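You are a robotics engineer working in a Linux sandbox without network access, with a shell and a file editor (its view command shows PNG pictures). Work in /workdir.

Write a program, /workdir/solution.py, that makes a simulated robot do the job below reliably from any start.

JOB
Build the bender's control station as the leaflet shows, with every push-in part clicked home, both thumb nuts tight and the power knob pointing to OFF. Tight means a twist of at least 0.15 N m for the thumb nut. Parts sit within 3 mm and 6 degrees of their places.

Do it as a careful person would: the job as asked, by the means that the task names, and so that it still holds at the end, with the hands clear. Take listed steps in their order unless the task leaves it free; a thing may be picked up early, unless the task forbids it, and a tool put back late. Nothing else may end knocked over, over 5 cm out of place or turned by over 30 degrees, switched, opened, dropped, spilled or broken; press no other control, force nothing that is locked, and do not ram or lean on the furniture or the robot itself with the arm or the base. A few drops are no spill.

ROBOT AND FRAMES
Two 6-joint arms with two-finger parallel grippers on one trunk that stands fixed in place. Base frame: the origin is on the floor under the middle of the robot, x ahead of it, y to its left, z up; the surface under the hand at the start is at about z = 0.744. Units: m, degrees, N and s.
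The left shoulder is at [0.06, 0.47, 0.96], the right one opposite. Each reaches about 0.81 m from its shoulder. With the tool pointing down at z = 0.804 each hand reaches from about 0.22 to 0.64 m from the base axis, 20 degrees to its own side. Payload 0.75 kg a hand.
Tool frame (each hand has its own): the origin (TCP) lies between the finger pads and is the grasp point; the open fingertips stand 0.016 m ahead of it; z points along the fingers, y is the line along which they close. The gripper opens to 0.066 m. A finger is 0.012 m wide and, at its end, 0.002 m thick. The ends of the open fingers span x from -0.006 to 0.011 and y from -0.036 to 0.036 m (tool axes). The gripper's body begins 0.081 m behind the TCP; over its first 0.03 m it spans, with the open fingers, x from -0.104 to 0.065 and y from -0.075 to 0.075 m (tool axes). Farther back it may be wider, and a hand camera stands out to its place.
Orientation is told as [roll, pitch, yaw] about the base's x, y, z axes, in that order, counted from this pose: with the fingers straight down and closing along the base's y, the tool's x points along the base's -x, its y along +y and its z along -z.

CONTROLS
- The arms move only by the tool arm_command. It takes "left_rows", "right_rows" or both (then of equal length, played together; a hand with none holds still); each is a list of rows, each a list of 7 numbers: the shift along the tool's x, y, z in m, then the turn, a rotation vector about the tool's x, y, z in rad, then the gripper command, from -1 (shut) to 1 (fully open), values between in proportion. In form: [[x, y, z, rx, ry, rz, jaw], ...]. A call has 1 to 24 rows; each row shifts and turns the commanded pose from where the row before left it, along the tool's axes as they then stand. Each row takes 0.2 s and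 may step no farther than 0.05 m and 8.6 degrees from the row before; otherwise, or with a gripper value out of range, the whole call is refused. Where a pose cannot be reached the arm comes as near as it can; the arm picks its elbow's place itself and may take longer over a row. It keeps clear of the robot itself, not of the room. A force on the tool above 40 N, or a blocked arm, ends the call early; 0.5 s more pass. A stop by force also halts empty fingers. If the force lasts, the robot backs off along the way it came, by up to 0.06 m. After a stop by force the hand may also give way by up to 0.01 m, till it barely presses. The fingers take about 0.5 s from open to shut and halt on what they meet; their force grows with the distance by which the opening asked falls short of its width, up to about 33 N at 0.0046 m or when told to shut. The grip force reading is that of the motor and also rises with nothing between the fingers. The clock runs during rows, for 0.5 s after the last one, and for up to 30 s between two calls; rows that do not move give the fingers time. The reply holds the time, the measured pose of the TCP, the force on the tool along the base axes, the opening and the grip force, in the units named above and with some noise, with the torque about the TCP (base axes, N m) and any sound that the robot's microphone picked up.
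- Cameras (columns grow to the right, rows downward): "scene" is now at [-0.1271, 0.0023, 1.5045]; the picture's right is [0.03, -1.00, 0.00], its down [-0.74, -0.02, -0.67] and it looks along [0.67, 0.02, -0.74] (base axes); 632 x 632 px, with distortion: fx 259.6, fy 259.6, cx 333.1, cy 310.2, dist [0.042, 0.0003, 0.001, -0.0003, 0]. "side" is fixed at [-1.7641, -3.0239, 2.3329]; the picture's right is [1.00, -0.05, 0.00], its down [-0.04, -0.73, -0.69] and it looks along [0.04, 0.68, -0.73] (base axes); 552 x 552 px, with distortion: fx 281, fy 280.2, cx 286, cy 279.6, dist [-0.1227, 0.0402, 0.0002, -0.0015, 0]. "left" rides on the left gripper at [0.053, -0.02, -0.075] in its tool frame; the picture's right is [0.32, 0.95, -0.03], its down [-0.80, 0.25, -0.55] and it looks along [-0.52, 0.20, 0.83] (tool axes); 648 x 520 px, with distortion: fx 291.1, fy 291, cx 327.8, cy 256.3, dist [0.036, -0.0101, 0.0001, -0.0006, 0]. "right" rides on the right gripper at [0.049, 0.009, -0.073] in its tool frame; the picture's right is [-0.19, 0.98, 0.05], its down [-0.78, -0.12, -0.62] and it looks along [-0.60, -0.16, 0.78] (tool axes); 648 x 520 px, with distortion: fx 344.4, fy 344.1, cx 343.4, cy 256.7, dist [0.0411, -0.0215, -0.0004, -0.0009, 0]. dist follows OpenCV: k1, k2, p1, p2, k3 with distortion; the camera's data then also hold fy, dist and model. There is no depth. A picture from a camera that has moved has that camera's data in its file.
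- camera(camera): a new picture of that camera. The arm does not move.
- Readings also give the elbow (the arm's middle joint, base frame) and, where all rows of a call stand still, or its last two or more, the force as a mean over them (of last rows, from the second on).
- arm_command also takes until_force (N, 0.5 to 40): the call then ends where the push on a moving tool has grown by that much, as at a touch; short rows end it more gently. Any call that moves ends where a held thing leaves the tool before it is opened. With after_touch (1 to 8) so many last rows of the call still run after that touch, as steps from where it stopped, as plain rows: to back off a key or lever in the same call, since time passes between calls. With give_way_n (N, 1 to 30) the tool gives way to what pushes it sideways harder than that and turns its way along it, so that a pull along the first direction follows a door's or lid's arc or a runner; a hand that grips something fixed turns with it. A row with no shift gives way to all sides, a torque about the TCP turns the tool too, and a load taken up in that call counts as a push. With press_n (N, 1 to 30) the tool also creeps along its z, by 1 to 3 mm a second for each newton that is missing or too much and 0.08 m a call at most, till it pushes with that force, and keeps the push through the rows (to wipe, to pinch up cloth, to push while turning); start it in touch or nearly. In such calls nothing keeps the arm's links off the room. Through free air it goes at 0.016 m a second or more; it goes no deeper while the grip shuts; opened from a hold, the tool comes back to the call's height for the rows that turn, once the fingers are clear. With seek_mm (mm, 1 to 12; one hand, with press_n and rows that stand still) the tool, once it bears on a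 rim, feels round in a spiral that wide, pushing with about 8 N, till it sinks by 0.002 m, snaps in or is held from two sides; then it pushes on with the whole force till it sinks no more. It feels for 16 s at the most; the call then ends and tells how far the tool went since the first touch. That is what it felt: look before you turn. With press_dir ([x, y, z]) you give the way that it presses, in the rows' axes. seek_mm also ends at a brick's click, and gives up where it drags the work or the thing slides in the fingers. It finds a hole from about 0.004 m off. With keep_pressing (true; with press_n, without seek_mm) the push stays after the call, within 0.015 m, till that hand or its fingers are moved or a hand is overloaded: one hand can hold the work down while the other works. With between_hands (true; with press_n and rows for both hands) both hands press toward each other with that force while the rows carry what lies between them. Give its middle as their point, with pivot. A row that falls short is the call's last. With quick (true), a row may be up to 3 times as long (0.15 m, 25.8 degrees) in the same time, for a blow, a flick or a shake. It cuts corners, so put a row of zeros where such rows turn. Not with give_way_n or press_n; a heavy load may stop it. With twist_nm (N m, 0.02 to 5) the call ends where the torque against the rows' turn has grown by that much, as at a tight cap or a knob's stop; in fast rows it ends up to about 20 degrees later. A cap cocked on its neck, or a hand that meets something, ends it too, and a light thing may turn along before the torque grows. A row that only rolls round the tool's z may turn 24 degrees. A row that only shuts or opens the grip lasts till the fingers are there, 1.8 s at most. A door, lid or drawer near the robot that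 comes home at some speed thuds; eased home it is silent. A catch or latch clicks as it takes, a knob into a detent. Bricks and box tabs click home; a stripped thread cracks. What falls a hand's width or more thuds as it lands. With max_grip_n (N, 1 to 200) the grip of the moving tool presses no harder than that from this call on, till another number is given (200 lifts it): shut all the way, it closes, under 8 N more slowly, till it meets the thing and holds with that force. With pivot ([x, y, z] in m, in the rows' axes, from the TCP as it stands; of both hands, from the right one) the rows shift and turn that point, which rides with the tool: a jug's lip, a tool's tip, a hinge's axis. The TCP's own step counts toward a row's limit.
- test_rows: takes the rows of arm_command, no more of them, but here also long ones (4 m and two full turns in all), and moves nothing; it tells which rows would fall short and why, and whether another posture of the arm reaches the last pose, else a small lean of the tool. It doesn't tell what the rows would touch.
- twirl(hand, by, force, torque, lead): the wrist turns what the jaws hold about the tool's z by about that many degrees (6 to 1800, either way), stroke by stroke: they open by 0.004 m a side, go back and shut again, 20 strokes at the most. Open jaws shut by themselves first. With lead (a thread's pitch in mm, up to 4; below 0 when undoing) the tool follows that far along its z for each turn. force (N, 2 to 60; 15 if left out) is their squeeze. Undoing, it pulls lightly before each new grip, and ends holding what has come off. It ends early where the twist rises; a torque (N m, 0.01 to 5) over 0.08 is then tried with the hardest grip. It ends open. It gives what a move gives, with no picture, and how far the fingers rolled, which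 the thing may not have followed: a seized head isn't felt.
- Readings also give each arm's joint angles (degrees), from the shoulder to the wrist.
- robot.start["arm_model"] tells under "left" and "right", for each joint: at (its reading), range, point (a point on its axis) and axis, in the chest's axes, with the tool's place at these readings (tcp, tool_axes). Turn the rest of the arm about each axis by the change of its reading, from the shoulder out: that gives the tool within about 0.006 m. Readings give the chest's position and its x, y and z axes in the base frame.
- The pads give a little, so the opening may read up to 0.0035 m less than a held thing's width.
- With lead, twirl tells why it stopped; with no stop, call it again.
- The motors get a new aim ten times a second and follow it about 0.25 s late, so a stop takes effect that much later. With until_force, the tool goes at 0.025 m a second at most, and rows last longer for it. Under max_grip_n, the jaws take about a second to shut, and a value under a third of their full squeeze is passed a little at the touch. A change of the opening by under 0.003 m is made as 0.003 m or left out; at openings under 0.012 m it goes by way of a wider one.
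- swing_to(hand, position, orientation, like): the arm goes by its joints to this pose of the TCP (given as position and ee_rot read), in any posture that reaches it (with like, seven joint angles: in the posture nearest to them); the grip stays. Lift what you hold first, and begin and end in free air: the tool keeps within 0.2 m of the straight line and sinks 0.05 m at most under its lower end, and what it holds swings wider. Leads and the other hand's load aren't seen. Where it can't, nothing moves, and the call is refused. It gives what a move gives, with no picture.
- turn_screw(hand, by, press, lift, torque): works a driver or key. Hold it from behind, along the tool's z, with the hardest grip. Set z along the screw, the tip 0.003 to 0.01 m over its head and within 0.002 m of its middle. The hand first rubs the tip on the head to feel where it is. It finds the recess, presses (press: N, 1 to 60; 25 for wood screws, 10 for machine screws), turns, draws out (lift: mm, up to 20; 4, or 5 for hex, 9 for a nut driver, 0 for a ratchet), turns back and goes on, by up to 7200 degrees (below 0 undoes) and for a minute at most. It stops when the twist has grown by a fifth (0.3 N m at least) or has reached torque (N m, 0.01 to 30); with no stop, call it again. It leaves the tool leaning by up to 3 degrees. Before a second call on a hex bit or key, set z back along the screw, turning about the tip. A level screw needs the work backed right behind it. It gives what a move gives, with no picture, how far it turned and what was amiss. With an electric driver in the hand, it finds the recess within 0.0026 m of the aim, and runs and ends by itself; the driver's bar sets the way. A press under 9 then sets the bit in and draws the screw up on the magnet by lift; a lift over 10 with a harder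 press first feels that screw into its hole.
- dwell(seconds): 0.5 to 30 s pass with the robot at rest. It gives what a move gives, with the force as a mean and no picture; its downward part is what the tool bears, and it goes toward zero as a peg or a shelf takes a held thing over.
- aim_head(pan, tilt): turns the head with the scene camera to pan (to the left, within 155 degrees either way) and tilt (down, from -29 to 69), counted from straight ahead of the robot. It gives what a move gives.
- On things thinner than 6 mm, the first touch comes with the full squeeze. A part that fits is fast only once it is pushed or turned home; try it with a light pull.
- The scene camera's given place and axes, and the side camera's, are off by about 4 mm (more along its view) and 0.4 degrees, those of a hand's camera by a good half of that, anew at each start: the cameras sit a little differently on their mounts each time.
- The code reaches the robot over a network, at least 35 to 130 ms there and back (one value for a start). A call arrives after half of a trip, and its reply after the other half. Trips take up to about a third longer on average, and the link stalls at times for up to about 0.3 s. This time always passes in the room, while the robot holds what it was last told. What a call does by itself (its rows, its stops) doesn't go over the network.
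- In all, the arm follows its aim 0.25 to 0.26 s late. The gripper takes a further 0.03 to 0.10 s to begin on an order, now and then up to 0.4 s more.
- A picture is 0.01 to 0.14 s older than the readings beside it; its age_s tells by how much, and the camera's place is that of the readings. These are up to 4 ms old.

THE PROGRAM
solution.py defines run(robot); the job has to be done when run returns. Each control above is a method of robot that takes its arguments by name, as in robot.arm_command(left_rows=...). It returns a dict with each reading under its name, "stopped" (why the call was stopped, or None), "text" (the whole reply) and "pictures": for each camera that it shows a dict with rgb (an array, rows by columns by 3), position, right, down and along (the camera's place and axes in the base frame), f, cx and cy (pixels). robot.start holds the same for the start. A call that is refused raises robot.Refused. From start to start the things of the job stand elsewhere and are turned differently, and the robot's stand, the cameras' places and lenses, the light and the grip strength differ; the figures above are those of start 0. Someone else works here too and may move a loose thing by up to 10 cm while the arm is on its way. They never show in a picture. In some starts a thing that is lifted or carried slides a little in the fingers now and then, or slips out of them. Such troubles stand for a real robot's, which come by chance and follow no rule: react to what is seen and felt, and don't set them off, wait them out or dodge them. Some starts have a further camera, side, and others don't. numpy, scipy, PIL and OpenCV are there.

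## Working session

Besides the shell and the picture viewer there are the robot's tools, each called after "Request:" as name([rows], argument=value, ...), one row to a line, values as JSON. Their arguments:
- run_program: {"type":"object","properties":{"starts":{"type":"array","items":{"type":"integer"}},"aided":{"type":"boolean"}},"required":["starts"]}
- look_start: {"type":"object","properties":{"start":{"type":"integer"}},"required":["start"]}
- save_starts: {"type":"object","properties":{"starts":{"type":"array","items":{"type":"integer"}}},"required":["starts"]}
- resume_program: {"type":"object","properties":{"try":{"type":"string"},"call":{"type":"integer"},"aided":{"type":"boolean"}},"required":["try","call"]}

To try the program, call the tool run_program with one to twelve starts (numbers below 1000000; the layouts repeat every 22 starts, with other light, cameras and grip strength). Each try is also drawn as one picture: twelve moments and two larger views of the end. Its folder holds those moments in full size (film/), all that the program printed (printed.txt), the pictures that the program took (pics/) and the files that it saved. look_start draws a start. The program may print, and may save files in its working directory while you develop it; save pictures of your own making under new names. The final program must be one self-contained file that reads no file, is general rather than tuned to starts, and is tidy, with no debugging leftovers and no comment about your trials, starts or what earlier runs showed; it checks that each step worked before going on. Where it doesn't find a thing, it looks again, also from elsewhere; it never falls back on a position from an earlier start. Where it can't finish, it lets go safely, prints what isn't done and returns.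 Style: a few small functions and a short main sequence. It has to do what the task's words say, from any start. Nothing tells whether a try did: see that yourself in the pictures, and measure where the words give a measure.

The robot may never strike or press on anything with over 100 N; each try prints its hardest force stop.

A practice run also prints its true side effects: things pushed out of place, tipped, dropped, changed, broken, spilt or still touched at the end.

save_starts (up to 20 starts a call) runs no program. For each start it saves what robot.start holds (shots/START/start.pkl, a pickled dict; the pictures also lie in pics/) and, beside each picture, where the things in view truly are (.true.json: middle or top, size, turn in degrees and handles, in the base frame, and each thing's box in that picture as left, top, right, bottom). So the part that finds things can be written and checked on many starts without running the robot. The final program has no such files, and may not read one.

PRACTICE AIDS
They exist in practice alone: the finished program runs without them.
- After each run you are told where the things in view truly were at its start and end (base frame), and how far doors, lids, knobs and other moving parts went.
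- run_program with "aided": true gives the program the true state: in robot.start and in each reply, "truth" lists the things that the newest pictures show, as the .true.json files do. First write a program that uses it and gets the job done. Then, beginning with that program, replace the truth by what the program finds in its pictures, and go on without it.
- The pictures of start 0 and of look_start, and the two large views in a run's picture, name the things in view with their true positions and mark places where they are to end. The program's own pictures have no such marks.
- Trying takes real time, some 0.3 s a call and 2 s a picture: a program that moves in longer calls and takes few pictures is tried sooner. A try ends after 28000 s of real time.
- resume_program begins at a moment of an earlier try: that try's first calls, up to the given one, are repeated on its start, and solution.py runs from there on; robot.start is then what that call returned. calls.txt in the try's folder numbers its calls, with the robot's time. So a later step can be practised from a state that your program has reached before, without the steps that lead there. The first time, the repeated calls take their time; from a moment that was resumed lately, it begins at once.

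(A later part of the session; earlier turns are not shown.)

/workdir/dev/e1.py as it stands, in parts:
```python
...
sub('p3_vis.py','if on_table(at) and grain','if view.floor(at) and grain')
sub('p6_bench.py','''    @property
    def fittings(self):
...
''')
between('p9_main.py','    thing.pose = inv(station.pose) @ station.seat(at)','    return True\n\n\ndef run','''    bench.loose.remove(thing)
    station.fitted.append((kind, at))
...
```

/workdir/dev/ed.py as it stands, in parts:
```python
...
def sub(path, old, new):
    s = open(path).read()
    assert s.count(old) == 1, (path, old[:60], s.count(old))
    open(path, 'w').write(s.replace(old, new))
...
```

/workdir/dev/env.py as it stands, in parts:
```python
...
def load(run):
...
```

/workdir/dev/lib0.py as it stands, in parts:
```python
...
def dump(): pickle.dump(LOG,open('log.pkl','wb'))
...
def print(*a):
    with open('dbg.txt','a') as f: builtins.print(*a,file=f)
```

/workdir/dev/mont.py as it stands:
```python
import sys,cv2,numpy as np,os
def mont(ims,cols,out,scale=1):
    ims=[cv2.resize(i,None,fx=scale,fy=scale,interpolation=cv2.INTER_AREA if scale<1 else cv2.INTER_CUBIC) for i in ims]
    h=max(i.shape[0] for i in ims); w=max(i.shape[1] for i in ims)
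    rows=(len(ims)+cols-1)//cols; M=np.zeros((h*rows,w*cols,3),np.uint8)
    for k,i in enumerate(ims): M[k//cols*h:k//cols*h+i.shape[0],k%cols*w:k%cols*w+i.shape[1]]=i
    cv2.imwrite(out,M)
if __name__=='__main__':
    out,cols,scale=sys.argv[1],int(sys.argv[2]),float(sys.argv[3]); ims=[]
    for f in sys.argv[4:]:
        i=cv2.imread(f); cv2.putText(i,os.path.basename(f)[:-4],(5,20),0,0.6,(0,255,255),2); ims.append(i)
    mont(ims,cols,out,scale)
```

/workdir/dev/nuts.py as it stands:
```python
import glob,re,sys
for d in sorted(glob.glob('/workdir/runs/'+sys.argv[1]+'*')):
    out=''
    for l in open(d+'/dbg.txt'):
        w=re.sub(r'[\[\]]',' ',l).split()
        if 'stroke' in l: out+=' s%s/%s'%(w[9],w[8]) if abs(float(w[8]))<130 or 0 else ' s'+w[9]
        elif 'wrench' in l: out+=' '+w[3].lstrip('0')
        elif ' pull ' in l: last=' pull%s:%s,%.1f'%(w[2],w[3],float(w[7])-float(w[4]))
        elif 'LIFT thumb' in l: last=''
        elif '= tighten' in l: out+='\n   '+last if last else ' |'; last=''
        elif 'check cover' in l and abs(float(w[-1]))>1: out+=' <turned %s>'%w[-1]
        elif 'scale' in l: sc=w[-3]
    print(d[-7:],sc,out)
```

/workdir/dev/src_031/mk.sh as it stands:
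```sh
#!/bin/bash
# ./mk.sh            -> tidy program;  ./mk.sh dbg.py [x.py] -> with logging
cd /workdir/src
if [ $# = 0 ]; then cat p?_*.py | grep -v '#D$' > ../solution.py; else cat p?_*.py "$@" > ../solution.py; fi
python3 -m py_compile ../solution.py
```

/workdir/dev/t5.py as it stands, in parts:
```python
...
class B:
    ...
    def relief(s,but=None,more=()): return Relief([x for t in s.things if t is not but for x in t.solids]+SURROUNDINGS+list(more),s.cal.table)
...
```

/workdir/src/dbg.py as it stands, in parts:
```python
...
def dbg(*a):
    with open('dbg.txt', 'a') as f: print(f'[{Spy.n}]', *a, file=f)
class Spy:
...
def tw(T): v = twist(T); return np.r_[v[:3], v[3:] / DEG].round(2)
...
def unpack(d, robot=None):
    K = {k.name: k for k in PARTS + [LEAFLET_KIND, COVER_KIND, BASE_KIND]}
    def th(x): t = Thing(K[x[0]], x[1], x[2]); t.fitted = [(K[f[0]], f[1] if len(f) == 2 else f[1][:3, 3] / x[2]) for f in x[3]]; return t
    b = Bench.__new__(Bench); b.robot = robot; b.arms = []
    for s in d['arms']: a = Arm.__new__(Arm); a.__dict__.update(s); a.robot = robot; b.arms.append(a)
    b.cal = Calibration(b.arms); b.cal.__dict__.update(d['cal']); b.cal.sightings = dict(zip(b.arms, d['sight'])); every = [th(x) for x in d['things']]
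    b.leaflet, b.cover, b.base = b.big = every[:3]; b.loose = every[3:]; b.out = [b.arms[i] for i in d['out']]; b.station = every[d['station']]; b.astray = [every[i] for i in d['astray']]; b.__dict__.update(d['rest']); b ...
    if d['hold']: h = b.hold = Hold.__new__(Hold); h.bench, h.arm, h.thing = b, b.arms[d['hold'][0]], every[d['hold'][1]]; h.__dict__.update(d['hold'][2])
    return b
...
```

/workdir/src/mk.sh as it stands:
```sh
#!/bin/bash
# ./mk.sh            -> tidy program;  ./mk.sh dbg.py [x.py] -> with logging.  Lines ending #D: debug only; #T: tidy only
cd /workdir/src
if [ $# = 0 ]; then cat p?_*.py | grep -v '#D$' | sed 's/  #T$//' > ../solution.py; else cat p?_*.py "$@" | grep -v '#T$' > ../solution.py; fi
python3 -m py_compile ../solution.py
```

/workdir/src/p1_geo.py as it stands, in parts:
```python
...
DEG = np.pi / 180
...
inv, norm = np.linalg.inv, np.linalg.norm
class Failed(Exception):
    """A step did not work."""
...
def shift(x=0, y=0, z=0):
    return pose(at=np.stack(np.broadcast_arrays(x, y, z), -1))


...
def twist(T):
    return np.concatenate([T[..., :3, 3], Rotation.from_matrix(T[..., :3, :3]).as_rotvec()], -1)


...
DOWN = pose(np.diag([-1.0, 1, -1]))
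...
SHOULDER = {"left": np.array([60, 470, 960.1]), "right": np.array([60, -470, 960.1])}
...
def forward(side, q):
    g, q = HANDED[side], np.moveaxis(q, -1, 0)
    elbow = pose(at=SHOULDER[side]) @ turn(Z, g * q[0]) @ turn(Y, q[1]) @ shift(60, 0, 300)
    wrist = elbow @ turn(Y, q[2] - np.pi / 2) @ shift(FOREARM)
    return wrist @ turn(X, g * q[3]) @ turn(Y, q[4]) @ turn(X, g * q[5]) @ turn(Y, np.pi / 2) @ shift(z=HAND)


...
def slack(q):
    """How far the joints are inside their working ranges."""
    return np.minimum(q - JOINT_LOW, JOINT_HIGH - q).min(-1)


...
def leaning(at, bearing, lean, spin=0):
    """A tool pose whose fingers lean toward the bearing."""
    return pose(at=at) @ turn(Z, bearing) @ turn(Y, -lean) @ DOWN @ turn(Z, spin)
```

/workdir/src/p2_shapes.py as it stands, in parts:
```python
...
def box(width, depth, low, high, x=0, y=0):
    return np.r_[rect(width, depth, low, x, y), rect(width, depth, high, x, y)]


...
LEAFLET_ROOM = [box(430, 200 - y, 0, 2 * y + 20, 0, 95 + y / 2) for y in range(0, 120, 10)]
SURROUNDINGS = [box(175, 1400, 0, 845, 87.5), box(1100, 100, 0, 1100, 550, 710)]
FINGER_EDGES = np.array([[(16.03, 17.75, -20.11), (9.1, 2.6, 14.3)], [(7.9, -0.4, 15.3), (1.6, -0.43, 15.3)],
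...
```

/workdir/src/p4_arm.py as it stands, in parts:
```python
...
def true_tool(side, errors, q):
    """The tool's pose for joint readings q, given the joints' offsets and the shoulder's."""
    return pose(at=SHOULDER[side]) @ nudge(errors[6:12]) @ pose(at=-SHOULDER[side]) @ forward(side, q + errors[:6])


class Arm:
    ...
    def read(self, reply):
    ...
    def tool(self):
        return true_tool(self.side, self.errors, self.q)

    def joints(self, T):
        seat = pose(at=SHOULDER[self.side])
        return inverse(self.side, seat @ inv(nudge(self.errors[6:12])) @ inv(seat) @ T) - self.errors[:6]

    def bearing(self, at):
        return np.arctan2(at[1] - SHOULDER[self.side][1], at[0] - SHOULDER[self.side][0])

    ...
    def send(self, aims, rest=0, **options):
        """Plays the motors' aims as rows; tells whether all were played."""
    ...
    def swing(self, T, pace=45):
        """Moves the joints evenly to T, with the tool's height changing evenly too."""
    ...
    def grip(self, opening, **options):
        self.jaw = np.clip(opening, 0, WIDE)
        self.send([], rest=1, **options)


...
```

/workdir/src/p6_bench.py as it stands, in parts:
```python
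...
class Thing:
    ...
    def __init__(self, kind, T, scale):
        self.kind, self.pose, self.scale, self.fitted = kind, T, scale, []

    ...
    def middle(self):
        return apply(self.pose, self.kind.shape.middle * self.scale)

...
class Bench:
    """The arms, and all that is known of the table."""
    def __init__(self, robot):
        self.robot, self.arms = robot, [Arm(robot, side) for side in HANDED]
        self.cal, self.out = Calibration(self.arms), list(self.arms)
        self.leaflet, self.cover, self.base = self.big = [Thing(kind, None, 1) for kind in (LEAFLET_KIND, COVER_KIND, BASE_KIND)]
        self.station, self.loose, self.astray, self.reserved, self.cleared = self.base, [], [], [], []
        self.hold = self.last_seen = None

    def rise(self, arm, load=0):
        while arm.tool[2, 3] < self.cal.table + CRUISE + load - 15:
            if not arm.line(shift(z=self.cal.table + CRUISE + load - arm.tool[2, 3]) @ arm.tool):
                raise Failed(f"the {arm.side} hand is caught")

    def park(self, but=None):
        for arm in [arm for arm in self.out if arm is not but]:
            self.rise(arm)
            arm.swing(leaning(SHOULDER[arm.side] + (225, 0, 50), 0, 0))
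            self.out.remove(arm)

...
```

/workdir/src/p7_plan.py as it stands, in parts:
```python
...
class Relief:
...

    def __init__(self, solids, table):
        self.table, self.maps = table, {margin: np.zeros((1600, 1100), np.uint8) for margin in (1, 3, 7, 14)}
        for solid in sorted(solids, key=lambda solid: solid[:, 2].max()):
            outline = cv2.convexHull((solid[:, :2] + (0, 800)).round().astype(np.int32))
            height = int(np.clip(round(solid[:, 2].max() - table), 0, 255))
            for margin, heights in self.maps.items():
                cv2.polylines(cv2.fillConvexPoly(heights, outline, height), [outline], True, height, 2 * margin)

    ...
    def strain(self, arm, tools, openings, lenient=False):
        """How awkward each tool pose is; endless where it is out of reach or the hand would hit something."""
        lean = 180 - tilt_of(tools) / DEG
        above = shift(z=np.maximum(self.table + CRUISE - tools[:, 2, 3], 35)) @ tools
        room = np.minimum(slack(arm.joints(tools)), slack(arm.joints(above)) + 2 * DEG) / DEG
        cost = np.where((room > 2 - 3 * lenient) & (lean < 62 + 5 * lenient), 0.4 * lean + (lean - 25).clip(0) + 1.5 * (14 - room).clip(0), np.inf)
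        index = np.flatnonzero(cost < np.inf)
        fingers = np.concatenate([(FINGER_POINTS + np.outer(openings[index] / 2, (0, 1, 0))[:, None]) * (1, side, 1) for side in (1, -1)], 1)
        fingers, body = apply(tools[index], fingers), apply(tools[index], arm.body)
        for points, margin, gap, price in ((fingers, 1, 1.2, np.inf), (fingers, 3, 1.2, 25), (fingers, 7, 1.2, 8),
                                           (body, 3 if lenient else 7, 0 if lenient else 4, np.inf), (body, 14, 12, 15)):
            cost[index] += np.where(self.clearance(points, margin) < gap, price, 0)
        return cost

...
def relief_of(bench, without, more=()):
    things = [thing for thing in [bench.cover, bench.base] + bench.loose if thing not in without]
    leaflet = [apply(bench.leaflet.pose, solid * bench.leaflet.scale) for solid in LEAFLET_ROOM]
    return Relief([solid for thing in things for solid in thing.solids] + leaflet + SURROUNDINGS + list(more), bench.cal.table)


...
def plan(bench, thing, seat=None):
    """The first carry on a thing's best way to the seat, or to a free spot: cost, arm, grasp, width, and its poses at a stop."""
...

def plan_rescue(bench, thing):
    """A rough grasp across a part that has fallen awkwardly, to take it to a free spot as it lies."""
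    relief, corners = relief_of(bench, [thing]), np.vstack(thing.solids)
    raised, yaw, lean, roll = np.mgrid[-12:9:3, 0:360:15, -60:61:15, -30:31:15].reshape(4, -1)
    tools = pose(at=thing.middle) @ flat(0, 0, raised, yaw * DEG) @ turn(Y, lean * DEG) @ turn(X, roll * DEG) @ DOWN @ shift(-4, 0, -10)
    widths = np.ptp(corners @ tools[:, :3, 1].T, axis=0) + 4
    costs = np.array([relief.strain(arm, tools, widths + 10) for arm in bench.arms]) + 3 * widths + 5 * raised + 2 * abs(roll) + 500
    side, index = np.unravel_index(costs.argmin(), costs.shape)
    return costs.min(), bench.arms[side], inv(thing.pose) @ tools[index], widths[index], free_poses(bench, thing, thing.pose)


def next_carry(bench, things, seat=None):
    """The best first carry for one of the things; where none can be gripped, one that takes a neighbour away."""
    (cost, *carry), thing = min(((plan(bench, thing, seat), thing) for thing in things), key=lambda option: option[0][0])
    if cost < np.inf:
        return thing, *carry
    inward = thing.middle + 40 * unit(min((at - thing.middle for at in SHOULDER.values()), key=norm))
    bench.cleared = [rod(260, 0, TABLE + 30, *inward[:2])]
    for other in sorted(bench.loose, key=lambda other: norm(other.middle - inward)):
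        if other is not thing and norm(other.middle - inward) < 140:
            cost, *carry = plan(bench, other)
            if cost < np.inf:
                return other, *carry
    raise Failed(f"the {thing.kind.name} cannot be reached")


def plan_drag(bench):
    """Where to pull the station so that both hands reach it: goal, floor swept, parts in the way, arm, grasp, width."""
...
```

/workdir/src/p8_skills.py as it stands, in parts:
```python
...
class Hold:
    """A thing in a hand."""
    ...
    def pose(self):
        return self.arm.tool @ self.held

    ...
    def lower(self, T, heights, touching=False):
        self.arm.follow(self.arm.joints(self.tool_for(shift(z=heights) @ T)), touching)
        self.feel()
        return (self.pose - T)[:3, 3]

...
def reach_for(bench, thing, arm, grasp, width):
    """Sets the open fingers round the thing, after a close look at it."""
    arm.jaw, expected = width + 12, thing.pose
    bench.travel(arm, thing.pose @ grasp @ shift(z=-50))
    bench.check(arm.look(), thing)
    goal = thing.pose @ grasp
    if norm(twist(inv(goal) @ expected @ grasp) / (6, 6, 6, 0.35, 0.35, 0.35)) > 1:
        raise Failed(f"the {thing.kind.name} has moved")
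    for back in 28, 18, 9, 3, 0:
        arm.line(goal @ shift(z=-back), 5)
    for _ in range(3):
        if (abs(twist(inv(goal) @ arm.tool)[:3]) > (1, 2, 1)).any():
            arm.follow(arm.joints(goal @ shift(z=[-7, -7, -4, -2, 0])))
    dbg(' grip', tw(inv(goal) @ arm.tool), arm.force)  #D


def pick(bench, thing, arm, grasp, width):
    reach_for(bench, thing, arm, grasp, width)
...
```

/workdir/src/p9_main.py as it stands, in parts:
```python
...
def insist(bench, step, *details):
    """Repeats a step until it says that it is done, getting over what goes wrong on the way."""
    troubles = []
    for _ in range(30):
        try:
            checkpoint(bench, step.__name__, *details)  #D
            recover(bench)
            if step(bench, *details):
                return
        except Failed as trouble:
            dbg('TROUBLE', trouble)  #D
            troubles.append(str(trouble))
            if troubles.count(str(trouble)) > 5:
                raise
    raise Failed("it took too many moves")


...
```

```bash
cd /workdir/dev; python3 - <<'EOF'
import pickle,glob
s=pickle.load(open(sorted(glob.glob('/workdir/shots/*/start.pkl'))[0],'rb'))
m=s['arm_model']['right']; print(m.keys() if isinstance(m,dict) else len(m)); print([j['range'] for j in m['joints']])
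EOF
cat > ../src/x1.py <<'EOF'
def run(robot):
    import re
    robot = Spy(robot); out = []
    b = Bench(robot); b.park(); arm = b.arms[1]
    arm.swing(leaning((330, -250, 950), 0.5, 0)); here = forward('right', arm.aim)
    for x, y, spin, lean in product((220, 250, 280), (60, -100, -250, -350, -420, -470, -550), (0, 90, -90, 135, -135, 168), (0,)):
        T = leaning((x, y, 880), arm.bearing((x, y)), lean * DEG, spin * DEG)
        poses = np.r_[[here, shift(z=60) @ T], shift(z=-6 * np.arange(22)) @ T]
        rows = [[*map(float, r), 1.] for r in twist(inv(poses[:-1]) @ poses[1:]) / [1000, 1000, 1000, 1, 1, 1]]
        out.append((x, y, spin, poses[1:], robot.r.test_rows(right_rows=rows)['text']))
    pickle.dump(out, open('out.pkl', 'wb'))
EOF
cd ../src; ./mk.sh dbg.py x1.py
```

```text
dict_keys(['at', 'range', 'point', 'axis', 'slides', 'tcp', 'tool_axes'])Traceback (most recent call last):
  File "<stdin>", line 3, in <module>
KeyError: 'joints'
```

Request:
run_program(starts=[0], aided=true)

```text
start 0: the program ran to its end; ended at 25 s after 134 calls; force stops 0; side effects: none; picture: runs/040_start0/film.png
truly, at the start (base frame, m): control station base middle [0.535, 0.02, 0.782], turned -100.0 degrees; control station cover middle [0.572, 0.31, 0.781], turned -77.0 degrees; plug-in relay middle [0.423, -0.074, 0.766], turned 150.0 degrees; plug-in relay middle [0.51, -0.259, 0.766], turned 177.0 degrees; fuse carrier middle [0.555, -0.175, 0.761], turned -172.0 degrees; fuse carrier middle [0.51, -0.219, 0.761], turned -66.0 degrees; fuse carrier middle [0.557, -0.279, 0.761], turned -58.0 degrees; green contact block middle [0.575, -0.219, 0.764], turned 93.0 degrees; green contact block middle [0.626, -0.146, 0.764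], turned -6.0 degrees; red contact block middle [0.343, -0.209, 0.764], turned -94.0 degrees; green button cap middle [0.388, -0.387, 0.756], turned -99.0 degrees; black button cap middle [0.373, 0.239, 0.756], turned -118.0 degrees; stop button cap middle [0.515, -0.318, 0.761], turned -78.0 degrees; power knob middle [0.352, 0.365, 0.76], turned -80.0 degrees; pilot bulb middle [0.292, 0.3, 0.755], turned -44.0 degrees; lamp lens middle [0.583, -0.344, 0.757], turned -76.0 degrees
truly, at the end (base frame, m): control station base middle [0.535, 0.02, 0.782], turned -100.0 degrees; control station cover middle [0.572, 0.31, 0.781], turned -77.0 degrees; plug-in relay middle [0.423, -0.074, 0.766], turned 150.0 degrees; plug-in relay middle [0.51, -0.259, 0.766], turned 177.0 degrees; fuse carrier middle [0.555, -0.175, 0.761], turned -172.0 degrees; fuse carrier middle [0.51, -0.219, 0.761], turned -66.0 degrees; fuse carrier middle [0.557, -0.279, 0.761], turned -58.0 degrees; green contact block middle [0.575, -0.219, 0.764], turned 93.0 degrees; green contact block middle [0.626, -0.146, 0.764], turned -6.0 degrees; red contact block middle [0.343, -0.209, 0.764], turned -94.0 degrees; green button cap middle [0.388, -0.387, 0.756], turned -99.0 degrees; black button cap middle [0.373, 0.239, 0.756], turned -118.0 degrees; power knob middle [0.352, 0.365, 0.76], turned -80.0 degrees; pilot bulb middle [0.292, 0.3, 0.755], turned -44.0 degrees; thumb nut middle [0.322, 0.139, 0.752], turned -79.0 degrees; thumb nut middle [0.565, -0.401, 0.752], turned -77.0 degrees
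```

```bash
cd /workdir/dev; cat > t19.py <<'EOF'
exec(open('/workdir/dev/env.py').read())
import re
s=pickle.load(open(sorted(glob.glob('/workdir/shots/*/start.pkl'))[0],'rb')); print(s['arm_model']['right']['range'])
O=pickle.load(open('/workdir/runs/040_start0/out.pkl','rb')); print(O[5][4][:500])
tab={}
for x,y,spin,P,t in O:
    m=re.search(r'rows? (\d+)',t); 
    r='  .  ' if 'short' not in t or not m else '%3d'%P[max(int(m[1])-1,0)][2,3]+('B ' if 'body' in t else 'o ')
    tab.setdefault((y),{}).setdefault(x,[]).append(r)
for y in tab: print('%4d'%y,' | '.join(''.join(v) for v in tab[y].values()))
EOF
python3 t19.py
```

```text
[[-175.0, 175.0], [-104.0, 70.0], [0.0, 0.0], [2.0, 178.0], [-175.0, 175.0], [-105.0, 126.0], [-175.0, 175.0]]
right hand would fall short: row 11, 12, 13, 14, 15, 16, 17, 18, 19, 20, 21, 22, 23 (row 11: the arm would meet the robot's body; short by 0.007 m and 0.0 degrees; no clear posture reaches the last pose from here)
  60 832B 784B 778B 826B 796B 826B  | 754B   .    .  760B   .  760B  |   .    .    .    .    .    .  
-100 832B 790B 790B 826B 790B 826B  | 754B   .    .  760B   .  760B  |   .    .    .    .    .    .  
-250 826B 808B 808B 832B   .  826B  |   .    .    .  754B   .  754B  |   .    .    .    .    .    .  
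-350 814B 820B 820B 826B   .  820B  |   .    .  754B 760B   .  766B  |   .    .    .    .    .    .  
-420 808B 844B 844B 832B 796B 832B  |   .  760B 760B 754B   .  940o  |   .    .    .    .    .  940o 
-470 808B 856B 850B 838B 850B 940o  |   .  754B 754B 766B 760B 940o  |   .    .    .    .    .  940o 
-550 796B 826B 832B 940o 826B 940o  |   .  754B 754B 940o 760B 940o  |   .    .    .  940o   .  940o 
```

```bash
cd /workdir/dev; python3 nuts.py 039; python3 - <<'EOF'
import cv2,glob
from mont import mont
ims=[]
for f in sorted(glob.glob('/workdir/runs/039*/end.jpg')):
    if f[-10:-8] in('92','94'): continue
    i=cv2.imread(f)[:,60:600]; cv2.putText(i,f[-10:-8],(5,20),0,.7,(0,255,255),2); ims.append(i)
mont(ims,3,'/workdir/v/a.png')
EOF
```

```text
start50 0.962 
    pull8:0.7,-3.5 s0.02 s0.06 s0.07 s0.05 s0.03 s0.07 s0.04 s0.07 s-0.17/8 .3 .4 .42 <turned -1.43>
    pull10:0.7,-2.7 <turned -1.02> s0.05 s0.05 s0.03 s0.04 s0.07 s0.03 s0.06 s0.03 s-0.18/-15 .29 .27 .26 .19 .16 .2 .11 .12 .19 .25 .28 .38 .35 .44 .41 <turned -1.29>
start81 0.984 
    pull12:0.4,-3.0 <turned 1.33> s0.04 s0.09 s0.04 s0.03 s0.02 s0.05 s-0.18/-8 .19 .16 .1 .07 .21 .26 .27 .33 .35 .42 .39 <turned 1.67>
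    pull4:-0.0,-4.5 s0.03 s0.04 s0.0 s0.02 s0.0 s0.07 s-0.18/21 .36 .34
start83 1.022 
    pull4:-0.3,-5.7 s0.03 s0.0 s0.03 s0.03 s0.06 s0.04 | s0.01 s0.0 s-0.18/-8 .07 .15 .19 .25 .27 .35 .31 .42 .36
    pull4:0.0,-3.5 s0.03 s0.01 s0.05 s0.04 s0.03 s0.05 s-0.01 s0.03 s-0.22/3 .1 .12 .15 .23 .33 .4 .43 <turned -1.06>
start86 1.066 
    pull4:-0.0,-2.8 s0.05 s0.04 s0.04 s0.06 s0.03 s0.03 s0.04 s-0.04/-32 .04 .07 .08 .17 .17 -0.01 .13 .15 .2 .19 .23 .25 .34 .34 .39 .39 <turned 2.86>
    pull4:-0.3,-2.8 s0.03 s0.02 s0.02 s0.06 s0.06 s0.01 s0.02 s-0.27/41 .31 .26 .26 .23 .19 .11 .17 .22 .31 .43 .43 <turned -1.28>
start87 0.973 
    pull6:0.0,-3.4 s0.06 s-0.01 s0.03 s0.03 s0.03 s-0.01 s0.02 s0.05 s-0.18/124 .32 .38 .42 <turned 1.05>
    pull6:0.5,-3.3 s0.06 s0.04 s-0.01 s0.03 s0.05 s0.07 | <turned -2.56> | s0.0 s0.0 s-0.18/-114 .04 .17 .19 .19 .33 .31 .4 .38
start92 1.035 
    pull8:0.6,-3.4 s0.03 s0.06 s0.02 s0.03 s0.02 s0.01 s-0.19/-14 .26 .24 .24 .18 .23 .16 .15 .2 .27 .35 .31 .41 .42 <turned 1.68>
    pull4:0.3,-4.5 s0.08 s0.04 | s0.06 s0.07 s0.04 s0.05 s-0.29/25 .39 .43
start94 0.964 
    pull12:2.3,-3.1 <turned 1.23> s0.04 s0.08 s0.01 s0.03 s0.05 s0.03 s0.06 s0.0 s-0.16/19 .16 .16 .25 .22 .22 .24 .29 -0.02 .1 -0.08 -0.08 -0.04 .07 .13 .07 .18 .33 .42 .38 <turned -1.53>
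    pull6:0.4,-3.3 s0.03 s0.04 s0.08 s0.01 s0.01 s0.04 | s0.05 s0.05 s-0.12/-8 .27 .28 .3 .19 .22 .17 .14 .16 .15 .15 .29 .27 .35 .36 .4 .39
start96 0.977 
    pull6:-0.1,-3.9 s0.04 s0.05 s0.05 s0.02 s0.03 s0.01 s0.04 s-0.12/36 .19 .22 .25 .3 .35 .36
    pull12:0.2,-2.6 <turned -1.16> s0.02 s0.01 s0.02 s0.05 s0.02 s0.03 s0.02 s-0.21/-33 .16 .3 .4 .44 <turned 1.15>
```

View /workdir/v/a.png

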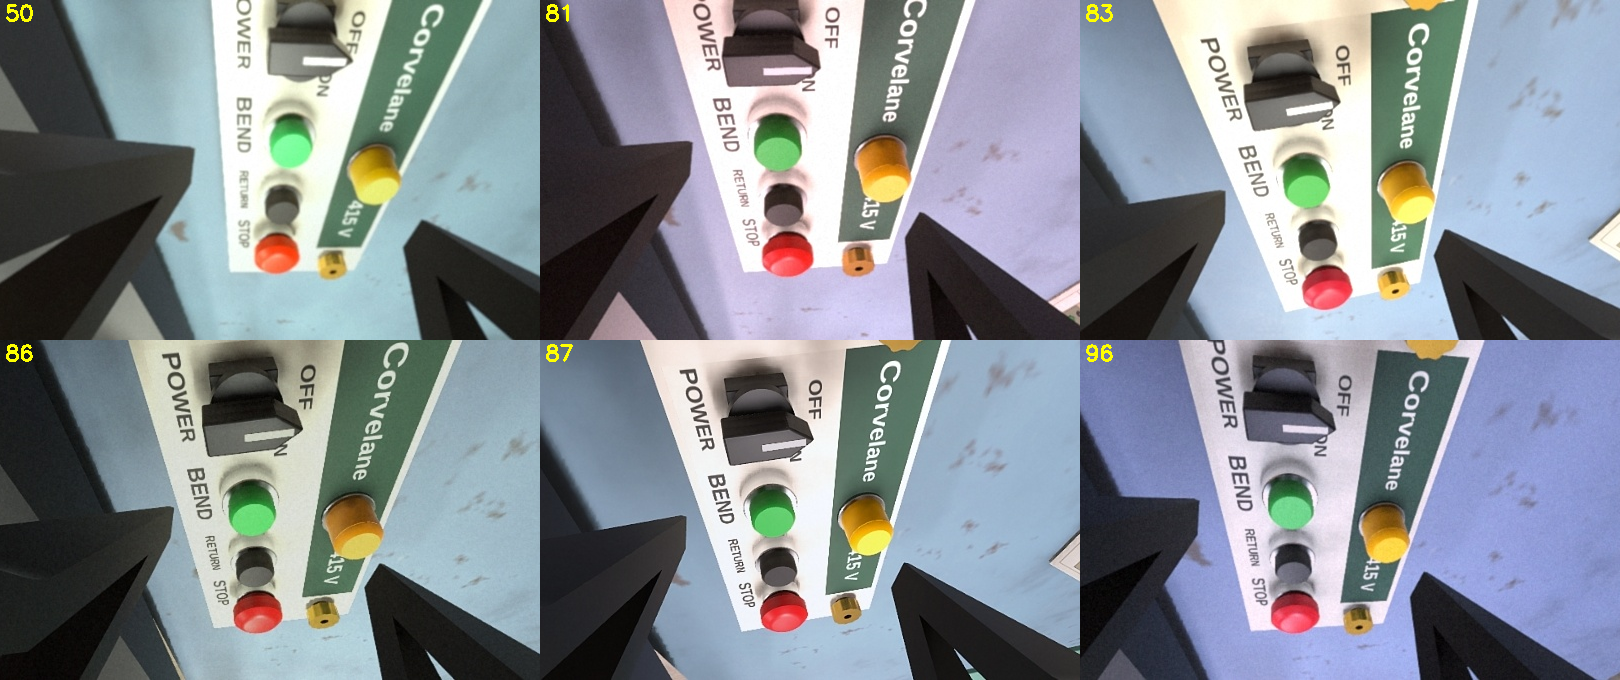

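```bash
cd /workdir/dev; cat > e.py <<'EOF'
from ed import *
sub('p2_shapes.py', "SURROUNDINGS = [box(175, 1400, 0, 845, 87.5), box(1100, 100, 0, 1100, 550, 710)]", "SURROUNDINGS = [box(175, 1400, 0, 845, 87.5), box(150, 1400, 0, 915, 75), box(1100, 100, 0, 1100, 550, 710)]")
sub('p7_plan.py', '''    def __init__(self, solids, table):
        self.table, self.maps = table, {''', '''    def __init__(self, solids, table, shunned=()):
        self.table, self.shunned, self.maps = table, shunned, {''')
sub('p7_plan.py', '''        index = np.flatnonzero(cost < np.inf)
''', '''        for T in self.shunned:
            cost += 60 * (norm((tools - T)[:, :3, 3], axis=1) < 25) * (1 - norm((tools - T)[:, :3, :3], axis=(1, 2)) / 2).clip(0)
        index = np.flatnonzero(cost < np.inf)
''')
sub('p7_plan.py', "+ SURROUNDINGS + list(more), bench.cal.table)", "+ SURROUNDINGS + list(more), bench.cal.table, bench.shunned)")
sub('p7_plan.py', '''    costs = np.array([relief.strain(arm, tools, widths + 10) for arm in bench.arms]) + 3 * widths + 5 * raised + 2 * abs(roll) + 500
''', '''    costs = np.array([relief.strain(arm, tools, widths + 10, stretch) for arm in bench.arms]) + 3 * widths + 5 * raised + 2 * abs(roll) + 500
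''')
sub('p7_plan.py', "def plan_rescue(bench, thing):", "def plan_rescue(bench, thing, stretch=False):")
sub('p7_plan.py', '''A rough grasp across a part that has fallen awkwardly,''', '''A rough grasp across a part that has fallen awkwardly or far off,''')
sub('p7_plan.py', "np.mgrid[-12:9:3, 0:360:15, -60:61:15, -30:31:15]", "np.mgrid[-12:9:3, 0:360:15, -66:67:6, -30:31:15]")
sub('p7_plan.py', "@ DOWN @ shift(-4, 0, -10)", "@ DOWN @ shift(-4, 0, -10 - 3 * stretch)")
sub('p7_plan.py', '''    raise Failed(f"the {thing.kind.name} cannot be reached")


def plan_drag''', '''    cost, *carry = plan_rescue(bench, thing, stretch=True)
    if cost == np.inf or thing in bench.big:
        raise Failed(f"the {thing.kind.name} cannot be reached")
    return thing, *carry


def plan_drag''')
sub('p6_bench.py', '''        self.station, self.loose, self.astray, self.reserved, self.cleared = self.base, [], [], [], []
''', '''        self.station, self.loose, self.astray = self.base, [], []
        self.reserved, self.cleared, self.shunned = [], [], []  # floor to keep free, and tool poses in which a step failed
''')
sub('p9_main.py', '''    troubles = []
''', '''    troubles, bench.shunned = [], []
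''')
sub('p9_main.py', '''            troubles.append(str(trouble))
''', '''            troubles.append(str(trouble))
            bench.shunned += [true_tool(arm.side, arm.errors, arm.goal) for arm in bench.out]
''')
sub('p8_skills.py', '''    dbg(' grip', tw(inv(goal) @ arm.tool), arm.force)  #D
''', '''    dbg(' grip', tw(inv(goal) @ arm.tool), arm.force)  #D
    if norm((goal - arm.tool)[:3, 3]) > 7:
        raise Failed(f"the hand does not get to the {thing.kind.name}")
''')
sub('dbg.py', "b.__dict__.update(d['rest']); b.hold = None", "b.__dict__.update(d['rest']); b.hold = None; b.shunned = []")
EOF
python3 e.py; cat > t18.py <<'EOF'
exec(open('/workdir/dev/env.py').read())
b=unpack(pickle.load(open('/workdir/runs/039_start92/c1261.pkl','rb')))
k=[t for t in b.loose if 'bulb' in t.kind.name][0]
for i in range(7):
    t=time.time(); c,arm,g,w,st=plan_rescue(b,k,True); print('%.1f'%(time.time()-t), norm((k.middle-SHOULDER['right'])[:2]).round(), c, plan(b,k,b.station.seat(k.kind.seats[0]))[0], (arm.joints(k.pose@g)/DEG).round())
    k.pose=shift(-5,-3)@k.pose
b=unpack(pickle.load(open('/workdir/runs/039_start94/c1128.pkl','rb')))
k=[t for t in b.loose if 'green b' in t.kind.name][0]
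for i in range(4):
    c,arm,g,w,st=plan(b,k,b.station.seat(k.kind.seats[0])); print(c,(arm.joints(k.pose@g)/DEG).round(),len(st)); b.shunned.append(k.pose@g)
EOF
python3 t18.py
cat > ../src/x2.py <<'EOF'
# deliberate drops, to test the recovery
START = int(os.getcwd().split('start')[-1]) if 'start' in os.getcwd() else None
DROPS = []
def drop(hold, phase):
    key = (hold.thing.kind.name.split()[-1], phase)
    for d in DROPS:
        if d[1] == phase and d[0] in hold.thing.kind.name:
            DROPS.remove(d); dbg('TEST DROP', hold.thing.kind.name, phase, hold.pose[:3, 3].round())
            hold.arm.grip(hold.width + 5); hold.arm.send([], rest=2); hold.arm.grip(0); return
_hover, _land, _lift, _run = hover, Hold.land, lift, run
def hover(hold, at):
    seat = _hover(hold, at); drop(hold, 'hover'); return seat
def land(hold, T):
    hold.lower(shift(3, 2) @ T, [12, 6, 3]) if any(d[1] == 'rim' and d[0] in hold.thing.kind.name for d in DROPS) else 0
    drop(hold, 'rim'); return _land(hold, T)
Hold.land = land
def lift(bench, thing, *a):
    hold = _lift(bench, thing, *a); drop(hold, 'lift')
    if any(d[1] == 'carry' and d[0] in hold.thing.kind.name for d in DROPS):
        bench.rise(hold.arm, 10); T = hold.arm.tool.copy(); T[:2, 3] += (bench.station.middle[:2] - T[:2, 3]) * RNG.uniform(0.3, 0.9)
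        if slack(hold.arm.joints(T)) > 0: hold.arm.swing(T)
        drop(hold, 'carry')
    return hold
def run(robot):
    global RNG
    RNG = np.random.default_rng(int(abs(robot.start['pictures']['scene']['f']) * 1e4) + SEED)
    names = ['relay', 'fuse', 'green contact', 'red contact', 'nut', 'bulb', 'lens', 'knob', 'green button', 'black button', 'stop']
    DROPS[:] = [(n, RNG.choice(['lift', 'carry', 'carry', 'hover', 'rim'])) for n in RNG.choice(names, 4, replace=False)]
    dbg('TEST PLAN', *['%s/%s' % d for d in DROPS]); _run(robot)
SEED = 1
EOF
cd ../src; ./mk.sh dbg.py x2.py; grep -h -B1 -A3 "thud" ../runs/03[2-9]*/dbg.txt | cut -c1-120 | head -20
```

```text
0.2 757.0 inf inf [ 42.  90.  11. -45.  12.  62.]
0.1 751.0 inf inf [ 43.  90.  11. -46.  13.  63.]
0.1 746.0 674.4975494691842 inf [ 28.  71.  43.  43.  15. -62.]
0.1 740.0 600.2805603709343 inf [32. 71. 39. -5. 21.  4.]
0.2 734.0 597.2761575327754 246.56873220457055 [32. 69. 43. -5. 18.  4.]
0.2 728.0 591.3614432810322 181.83157428966442 [32. 71. 37. -4. 29.  4.]
0.2 722.0 588.0866794298113 164.5417847787646 [32. 68. 41. -4. 27.  4.]
16.104665353829546 [ 11.   8. 146.   2.  34.  -6.] 0
36.93992031935401 [ 20.  10. 145. -13.  38. 151.] 0
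37.2375409411075 [   1.    9.  146.   21.   37. -153.] 0
44.727750193238045 [ -1.  10. 145.  21.  37.  26.] 0
[598]  held red contact block 0.62 0.69  [0.07 0.1  0.42] [ 0.34  0.26 -0.95  0.07 -0.63 -0.11] 15.4
[601]    >> heard: thud
[601]    >> stopped in row 4 (right hand): the held thing left the tool; the commanded pose is now the measured one
[601] TROUBLE the right arm met something
[601] ===== fit red contact block (67.5, -26, 10) cpu 157
```

Request:
run_program(starts=[88,89,90,91,93,95,97,98])

```text
start 88: the program ran to its end; ended at 12209 s after 6540 calls; force stops 1, the hardest at 40 N; side effects: none; picture: runs/041_start88/film.png
truly, at the start (base frame, m): control station base middle [0.535, 0.02, 0.782], turned -100.0 degrees; control station cover middle [0.572, 0.31, 0.781], turned -77.0 degrees; plug-in relay middle [0.423, -0.074, 0.766], turned 150.0 degrees; plug-in relay middle [0.51, -0.259, 0.766], turned 177.0 degrees; fuse carrier middle [0.555, -0.175, 0.761], turned -172.0 degrees; fuse carrier middle [0.51, -0.219, 0.761], turned -66.0 degrees; fuse carrier middle [0.557, -0.279, 0.761], turned -58.0 degrees; green contact block middle [0.575, -0.219, 0.764], turned 93.0 degrees; green contact block middle [0.626, -0.146, 0.764], turned -6.0 degrees; red contact block middle [0.343, -0.209, 0.764], turned -94.0 degrees; green button cap middle [0.388, -0.387, 0.756], turned -99.0 degrees; black button cap middle [0.373, 0.239, 0.756], turned -118.0 degrees; stop button cap middle [0.515, -0.318, 0.761], turned -78.0 degrees; power knob middle [0.352, 0.365, 0.76], turned -80.0 degrees; pilot bulb middle [0.292, 0.3, 0.755], turned -44.0 degrees; lamp lens middle [0.583, -0.344, 0.757], turned -76.0 degrees
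truly, at the end (base frame, m): control station base middle [0.327, -0.032, 0.782], turned -78.0 degrees; control station cover middle [0.327, -0.032, 0.787], turned -78.0 degrees; green button cap middle [0.388, -0.387, 0.756], turned -99.0 degrees; black button cap middle [0.373, 0.239, 0.756], turned -118.0 degrees; stop button cap middle [0.515, -0.318, 0.761], turned -78.0 degrees; power knob middle [0.27, 0.027, 0.831], turned -79.0 degrees; lamp lens middle [0.361, -0.025, 0.827], turned 173.0 degrees; thumb nut middle [0.338, 0.075, 0.82], turned -115.0 degrees; thumb nut middle [0.38, -0.125, 0.82], turned 49.0 degrees
Stopped, as the power knob is not where it was. Not done: power knob, green button cap, black button cap, stop button cap

start 89: the program ran to its end; ended at 11062 s after 6216 calls; force stops 4, the hardest at 48 N; side effects: none; picture: runs/041_start89/film.png
truly, at the start (base frame, m): control station base middle [0.448, 0.147, 0.78], turned -79.0 degrees; control station cover middle [0.508, 0.462, 0.778], turned -87.0 degrees; plug-in relay middle [0.552, -0.142, 0.763], turned -60.0 degrees; plug-in relay middle [0.623, -0.101, 0.763], turned -89.0 degrees; fuse carrier middle [0.533, -0.055, 0.757], turned -53.0 degrees; fuse carrier middle [0.415, -0.032, 0.757], turned 108.0 degrees; fuse carrier middle [0.703, -0.219, 0.757], turned 5.0 degrees; green contact block middle [0.572, -0.086, 0.761], turned 105.0 degrees; green contact block middle [0.638, -0.184, 0.761], turned 35.0 degrees; red contact block middle [0.372, -0.07, 0.761], turned -106.0 degrees; green button cap middle [0.47, -0.203, 0.752], turned -64.0 degrees; black button cap middle [0.518, -0.111, 0.752], turned -89.0 degrees; stop button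 cap middle [0.435, -0.095, 0.757], turned -64.0 degrees; power knob middle [0.57, 0.009, 0.756], turned -100.0 degrees; pilot bulb middle [0.374, 0.375, 0.752], turned -71.0 degrees; lamp lens middle [0.249, 0.48, 0.753], turned -86.0 degrees
truly, at the end (base frame, m): control station base middle [0.475, 0.12, 0.78], turned -80.0 degrees; control station cover middle [0.475, 0.12, 0.785], turned -80.0 degrees; green button cap middle [0.447, 0.14, 0.823], turned -39.0 degrees; black button cap middle [0.456, 0.089, 0.829], turned 156.0 degrees; stop button cap middle [0.466, -0.128, 0.757], turned -63.0 degrees; power knob middle [0.441, 0.188, 0.828], turned -81.0 degrees; lamp lens middle [0.511, 0.126, 0.828], turned -52.0 degrees; thumb nut middle [0.491, 0.232, 0.82], turned -108.0 degrees; thumb nut middle [0.527, 0.02, 0.82], turned 134.0 degrees
Stopped, as no black button cap is to be found. Not done: black button cap, stop button cap

start 90: the program ran to its end; ended at 1668 s after 978 calls; force stops 0; side effects: none; picture: runs/041_start90/film.png
truly, at the start (base frame, m): control station base middle [0.515, -0.081, 0.784], turned -113.0 degrees; control station cover middle [0.707, 0.171, 0.783], turned -99.0 degrees; plug-in relay middle [0.436, -0.454, 0.768], turned -175.0 degrees; plug-in relay middle [0.427, -0.327, 0.768], turned -9.0 degrees; fuse carrier middle [0.36, -0.117, 0.762], turned 59.0 degrees; fuse carrier middle [0.534, -0.37, 0.762], turned -94.0 degrees; fuse carrier middle [0.459, -0.387, 0.762], turned -94.0 degrees; green contact block middle [0.37, -0.289, 0.765], turned 71.0 degrees; green contact block middle [0.64, -0.305, 0.765], turned -41.0 degrees; red contact block middle [0.46, -0.271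, 0.765], turned -105.0 degrees; green button cap middle [0.353, -0.422, 0.757], turned -119.0 degrees; black button cap middle [0.434, -0.495, 0.757], turned -113.0 degrees; stop button cap middle [0.571, -0.323, 0.762], turned -55.0 degrees; power knob middle [0.538, -0.433, 0.761], turned -75.0 degrees; pilot bulb middle [0.529, 0.138, 0.756], turned -88.0 degrees; lamp lens middle [0.467, 0.276, 0.758], turned -89.0 degrees
truly, at the end (base frame, m): control station base middle [0.312, 0.0, 0.784], turned -88.0 degrees; control station cover middle [0.707, 0.171, 0.783], turned -99.0 degrees; plug-in relay middle [0.344, 0.066, 0.78], turned 91.0 degrees; plug-in relay middle [0.345, 0.021, 0.78], turned -88.0 degrees; fuse carrier middle [0.348, -0.075, 0.774], turned 92.0 degrees; fuse carrier middle [0.347, -0.047, 0.774], turned -88.0 degrees; fuse carrier middle [0.346, -0.019, 0.774], turned 92.0 degrees; green contact block middle [0.284, 0.023, 0.777], turned 92.0 degrees; green contact block middle [0.285, -0.025, 0.777], turned 92.0 degrees; red contact block middle [0.287, -0.073, 0.777], turned 92.0 degrees; green button cap middle [0.353, -0.422, 0.757], turned -119.0 degrees; black button cap middle [0.434, -0.495, 0.757], turned -113.0 degrees; stop button cap middle [0.571, -0.323, 0.762], turned -55.0 degrees; power knob middle [0.538, -0.433, 0.761], turned -75.0 degrees; pilot bulb middle [0.529, 0.138, 0.756], turned -88.0 degrees; lamp lens middle [0.467, 0.276, 0.758], turned -89.0 degrees
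Stopped, as the cover cannot be reached. Not done: cover, thumb nut, thumb nut, pilot bulb, lamp lens, power knob, green button cap, black button cap, stop button cap

start 91: the program ran to its end; ended at 3204 s after 1853 calls; force stops 0; side effects: none; picture: runs/041_start91/film.png
truly, at the start (base frame, m): control station base middle [0.526, 0.007, 0.78], turned -73.0 degrees; control station cover middle [0.602, 0.304, 0.779], turned -112.0 degrees; plug-in relay middle [0.56, -0.178, 0.764], turned -109.0 degrees; plug-in relay middle [0.513, -0.287, 0.764], turned 24.0 degrees; fuse carrier middle [0.608, -0.273, 0.758], turned 175.0 degrees; fuse carrier middle [0.6, -0.224, 0.758], turned -107.0 degrees; fuse carrier middle [0.66, -0.251, 0.758], turned 179.0 degrees; green contact block middle [0.338, -0.122, 0.762], turned -113.0 degrees; green contact block middle [0.379, -0.208, 0.762], turned -102.0 degrees; red contact block middle [0.396, -0.316, 0.762], turned -81.0 degrees; green button cap middle [0.403, 0.331, 0.753], turned -88.0 degrees; black button cap middle [0.464, 0.248, 0.753], turned -90.0 degrees; stop button cap middle [0.596, -0.37, 0.758], turned -118.0 degrees; power knob middle [0.635, -0.181, 0.757], turned -80.0 degrees; pilot bulb middle [0.515, -0.359, 0.753], turned -80.0 degrees; lamp lens middle [0.393, -0.14, 0.754], turned -99.0 degrees
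truly, at the end (base frame, m): control station base middle [0.29, -0.011, 0.78], turned -84.0 degrees; control station cover middle [0.29, -0.011, 0.785], turned -84.0 degrees; green button cap middle [0.265, 0.01, 0.823], turned -67.0 degrees; black button cap middle [0.27, -0.037, 0.823], turned 171.0 degrees; stop button cap middle [0.274, -0.084, 0.828], turned -158.0 degrees; power knob middle [0.261, 0.057, 0.827], turned -84.0 degrees; lamp lens middle [0.326, -0.007, 0.827], turned -98.0 degrees; thumb nut middle [0.313, 0.097, 0.819], turned 160.0 degrees; thumb nut middle [0.334, -0.112, 0.819], turned 152.0 degrees
The control station is built.

start 93: the program ran to its end; ended at 3181 s after 1824 calls; force stops 0; side effects: none; picture: runs/041_start93/film.png
truly, at the start (base frame, m): control station base middle [0.574, -0.019, 0.769], turned -105.0 degrees; control station cover middle [0.629, 0.256, 0.768], turned -104.0 degrees; plug-in relay middle [0.595, -0.188, 0.754], turned -102.0 degrees; plug-in relay middle [0.395, -0.238, 0.754], turned 6.0 degrees; fuse carrier middle [0.443, -0.258, 0.749], turned -52.0 degrees; fuse carrier middle [0.356, -0.073, 0.749], turned 71.0 degrees; fuse carrier middle [0.419, 0.326, 0.749], turned -115.0 degrees; green contact block middle [0.529, -0.243, 0.752], turned 70.0 degrees; green contact block middle [0.697, -0.296, 0.752], turned -113.0 degrees; red contact block middle [0.584, -0.29, 0.752], turned -170.0 degrees; green button cap middle [0.389, -0.369, 0.744], turned -110.0 degrees; black button cap middle [0.54, -0.332, 0.744], turned -124.0 degrees; stop button cap middle [0.64, -0.352, 0.749], turned -138.0 degrees; power knob middle [0.484, -0.305, 0.748], turned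 -89.0 degrees; pilot bulb middle [0.411, 0.378, 0.744], turned -124.0 degrees; lamp lens middle [0.521, -0.173, 0.745], turned -115.0 degrees
truly, at the end (base frame, m): control station base middle [0.332, 0.005, 0.769], turned -85.0 degrees; control station cover middle [0.332, 0.005, 0.774], turned -85.0 degrees; green button cap middle [0.309, 0.025, 0.808], turned 18.0 degrees; black button cap middle [0.313, -0.018, 0.808], turned 166.0 degrees; stop button cap middle [0.317, -0.062, 0.813], turned 30.0 degrees; power knob middle [0.306, 0.069, 0.812], turned -84.0 degrees; lamp lens middle [0.365, 0.008, 0.812], turned 86.0 degrees; thumb nut middle [0.372, -0.088, 0.805], turned 26.0 degrees; thumb nut middle [0.354, 0.105, 0.805], turned -16.0 degrees
The control station is built.

start 95: the program ran to its end; ended at 3427 s after 1996 calls; force stops 0; side effects: cs cover is still touched; picture: runs/041_start95/film.png
truly, at the start (base frame, m): control station base middle [0.473, -0.016, 0.77], turned -52.0 degrees; control station cover middle [0.613, 0.244, 0.768], turned -80.0 degrees; plug-in relay middle [0.284, -0.174, 0.755], turned -158.0 degrees; plug-in relay middle [0.346, -0.202, 0.755], turned -41.0 degrees; fuse carrier middle [0.317, -0.342, 0.75], turned -20.0 degrees; fuse carrier middle [0.432, -0.344, 0.75], turned -28.0 degrees; fuse carrier middle [0.563, -0.32, 0.75], turned -72.0 degrees; green contact block middle [0.597, -0.216, 0.752], turned -1.0 degrees; green contact block middle [0.544, -0.436, 0.752], turned 73.0 degrees; red contact block middle [0.54, -0.271, 0.752], turned -129.0 degrees; green button cap middle [0.396, -0.431, 0.745], turned -140.0 degrees; black button cap middle [0.485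, -0.266, 0.745], turned -126.0 degrees; stop button cap middle [0.473, -0.202, 0.75], turned -123.0 degrees; power knob middle [0.664, -0.264, 0.749], turned -106.0 degrees; pilot bulb middle [0.485, 0.286, 0.744], turned -116.0 degrees; lamp lens middle [0.474, 0.328, 0.746], turned -131.0 degrees
truly, at the end (base frame, m): control station base middle [0.316, -0.07, 0.804], turned -101.0 degrees; control station cover middle [0.318, -0.07, 0.809], turned -101.0 degrees; green button cap middle [0.308, -0.037, 0.84], turned 134.0 degrees; black button cap middle [0.302, -0.08, 0.856], turned 79.0 degrees; stop button cap middle [0.473, -0.202, 0.75], turned -123.0 degrees; power knob middle [0.319, 0.005, 0.832], turned -101.0 degrees; lamp lens middle [0.357, -0.07, 0.84], turned -85.0 degrees; thumb nut middle [0.335, -0.162, 0.859], turned -16.0 degrees; thumb nut middle [0.372, 0.022, 0.81], turned -4.0 degrees
Stopped, as the black button cap sits badly in the hand. Not done: black button cap, stop button cap

start 97: the program ran to its end; ended at 7038 s after 4116 calls; force stops 0; side effects: none; picture: runs/041_start97/film.png
truly, at the start (base frame, m): control station base middle [0.561, 0.054, 0.783], turned -73.0 degrees; control station cover middle [0.645, 0.352, 0.782], turned -77.0 degrees; plug-in relay middle [0.609, -0.097, 0.768], turned -85.0 degrees; plug-in relay middle [0.488, -0.1, 0.768], turned 159.0 degrees; fuse carrier middle [0.336, -0.03, 0.763], turned 107.0 degrees; fuse carrier middle [0.681, -0.195, 0.763], turned -38.0 degrees; fuse carrier middle [0.527, -0.23, 0.763], turned -122.0 degrees; green contact block middle [0.52, -0.152, 0.766], turned 113.0 degrees; green contact block middle [0.559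, -0.116, 0.766], turned -65.0 degrees; red contact block middle [0.404, -0.201, 0.766], turned -133.0 degrees; green button cap middle [0.43, 0.3, 0.758], turned -69.0 degrees; black button cap middle [0.477, -0.265, 0.758], turned -119.0 degrees; stop button cap middle [0.698, -0.352, 0.763], turned -85.0 degrees; power knob middle [0.6, -0.238, 0.762], turned -137.0 degrees; pilot bulb middle [0.394, 0.347, 0.757], turned -93.0 degrees; lamp lens middle [0.345, 0.116, 0.759], turned -90.0 degrees
truly, at the end (base frame, m): control station base middle [0.322, 0.013, 0.783], turned -87.0 degrees; control station cover middle [0.322, 0.013, 0.788], turned -87.0 degrees; green button cap middle [0.43, 0.3, 0.758], turned -69.0 degrees; black button cap middle [0.477, -0.265, 0.758], turned -119.0 degrees; stop button cap middle [0.698, -0.352, 0.763], turned -85.0 degrees; power knob middle [0.6, -0.238, 0.762], turned -137.0 degrees; lamp lens middle [0.356, 0.015, 0.827], turned -20.0 degrees; thumb nut middle [0.348, 0.113, 0.819], turned -67.0 degrees; thumb nut middle [0.358, -0.082, 0.819], turned 43.0 degrees
Stopped, as no lamp lens is to be found. Not done: lamp lens, power knob, green button cap, black button cap, stop button cap

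start 98: the program ran to its end; ended at 4152 s after 2291 calls; force stops 0; side effects: none; picture: runs/041_start98/film.png
truly, at the start (base frame, m): control station base middle [0.493, 0.076, 0.78], turned -85.0 degrees; control station cover middle [0.64, 0.391, 0.779], turned -72.0 degrees; plug-in relay middle [0.376, -0.153, 0.765], turned 172.0 degrees; plug-in relay middle [0.344, -0.075, 0.765], turned 20.0 degrees; fuse carrier middle [0.371, 0.027, 0.76], turned -82.0 degrees; fuse carrier middle [0.537, -0.116, 0.76], turned -61.0 degrees; fuse carrier middle [0.631, -0.114, 0.76], turned -24.0 degrees; green contact block middle [0.61, -0.02, 0.763], turned -10.0 degrees; green contact block middle [0.574, -0.251, 0.763], turned 90.0 degrees; red contact block middle [0.455, -0.126, 0.763], turned -33.0 degrees; green button cap middle [0.426, -0.232, 0.756], turned -76.0 degrees; black button cap middle [0.534, -0.191, 0.756], turned -106.0 degrees; stop button cap middle [0.646, -0.213, 0.76], turned -104.0 degrees; power knob middle [0.657, -0.301, 0.759], turned -60.0 degrees; pilot bulb middle [0.447, 0.266, 0.755], turned -88.0 degrees; lamp lens middle [0.438, 0.351, 0.756], turned -86.0 degrees
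truly, at the end (base frame, m): control station base middle [0.306, -0.035, 0.78], turned -83.0 degrees; control station cover middle [0.307, -0.036, 0.784], turned -83.0 degrees; green button cap middle [0.283, -0.017, 0.819], turned -38.0 degrees; black button cap middle [0.289, -0.06, 0.819], turned -24.0 degrees; stop button cap middle [0.294, -0.102, 0.823], turned -67.0 degrees; power knob middle [0.28, 0.026, 0.822], turned -82.0 degrees; lamp lens middle [0.339, -0.032, 0.822], turned 0.0 degrees; thumb nut middle [0.325, 0.063, 0.815], turned 13.0 degrees; thumb nut middle [0.348, -0.126, 0.815], turned 19.0 degrees
The control station is built.
```

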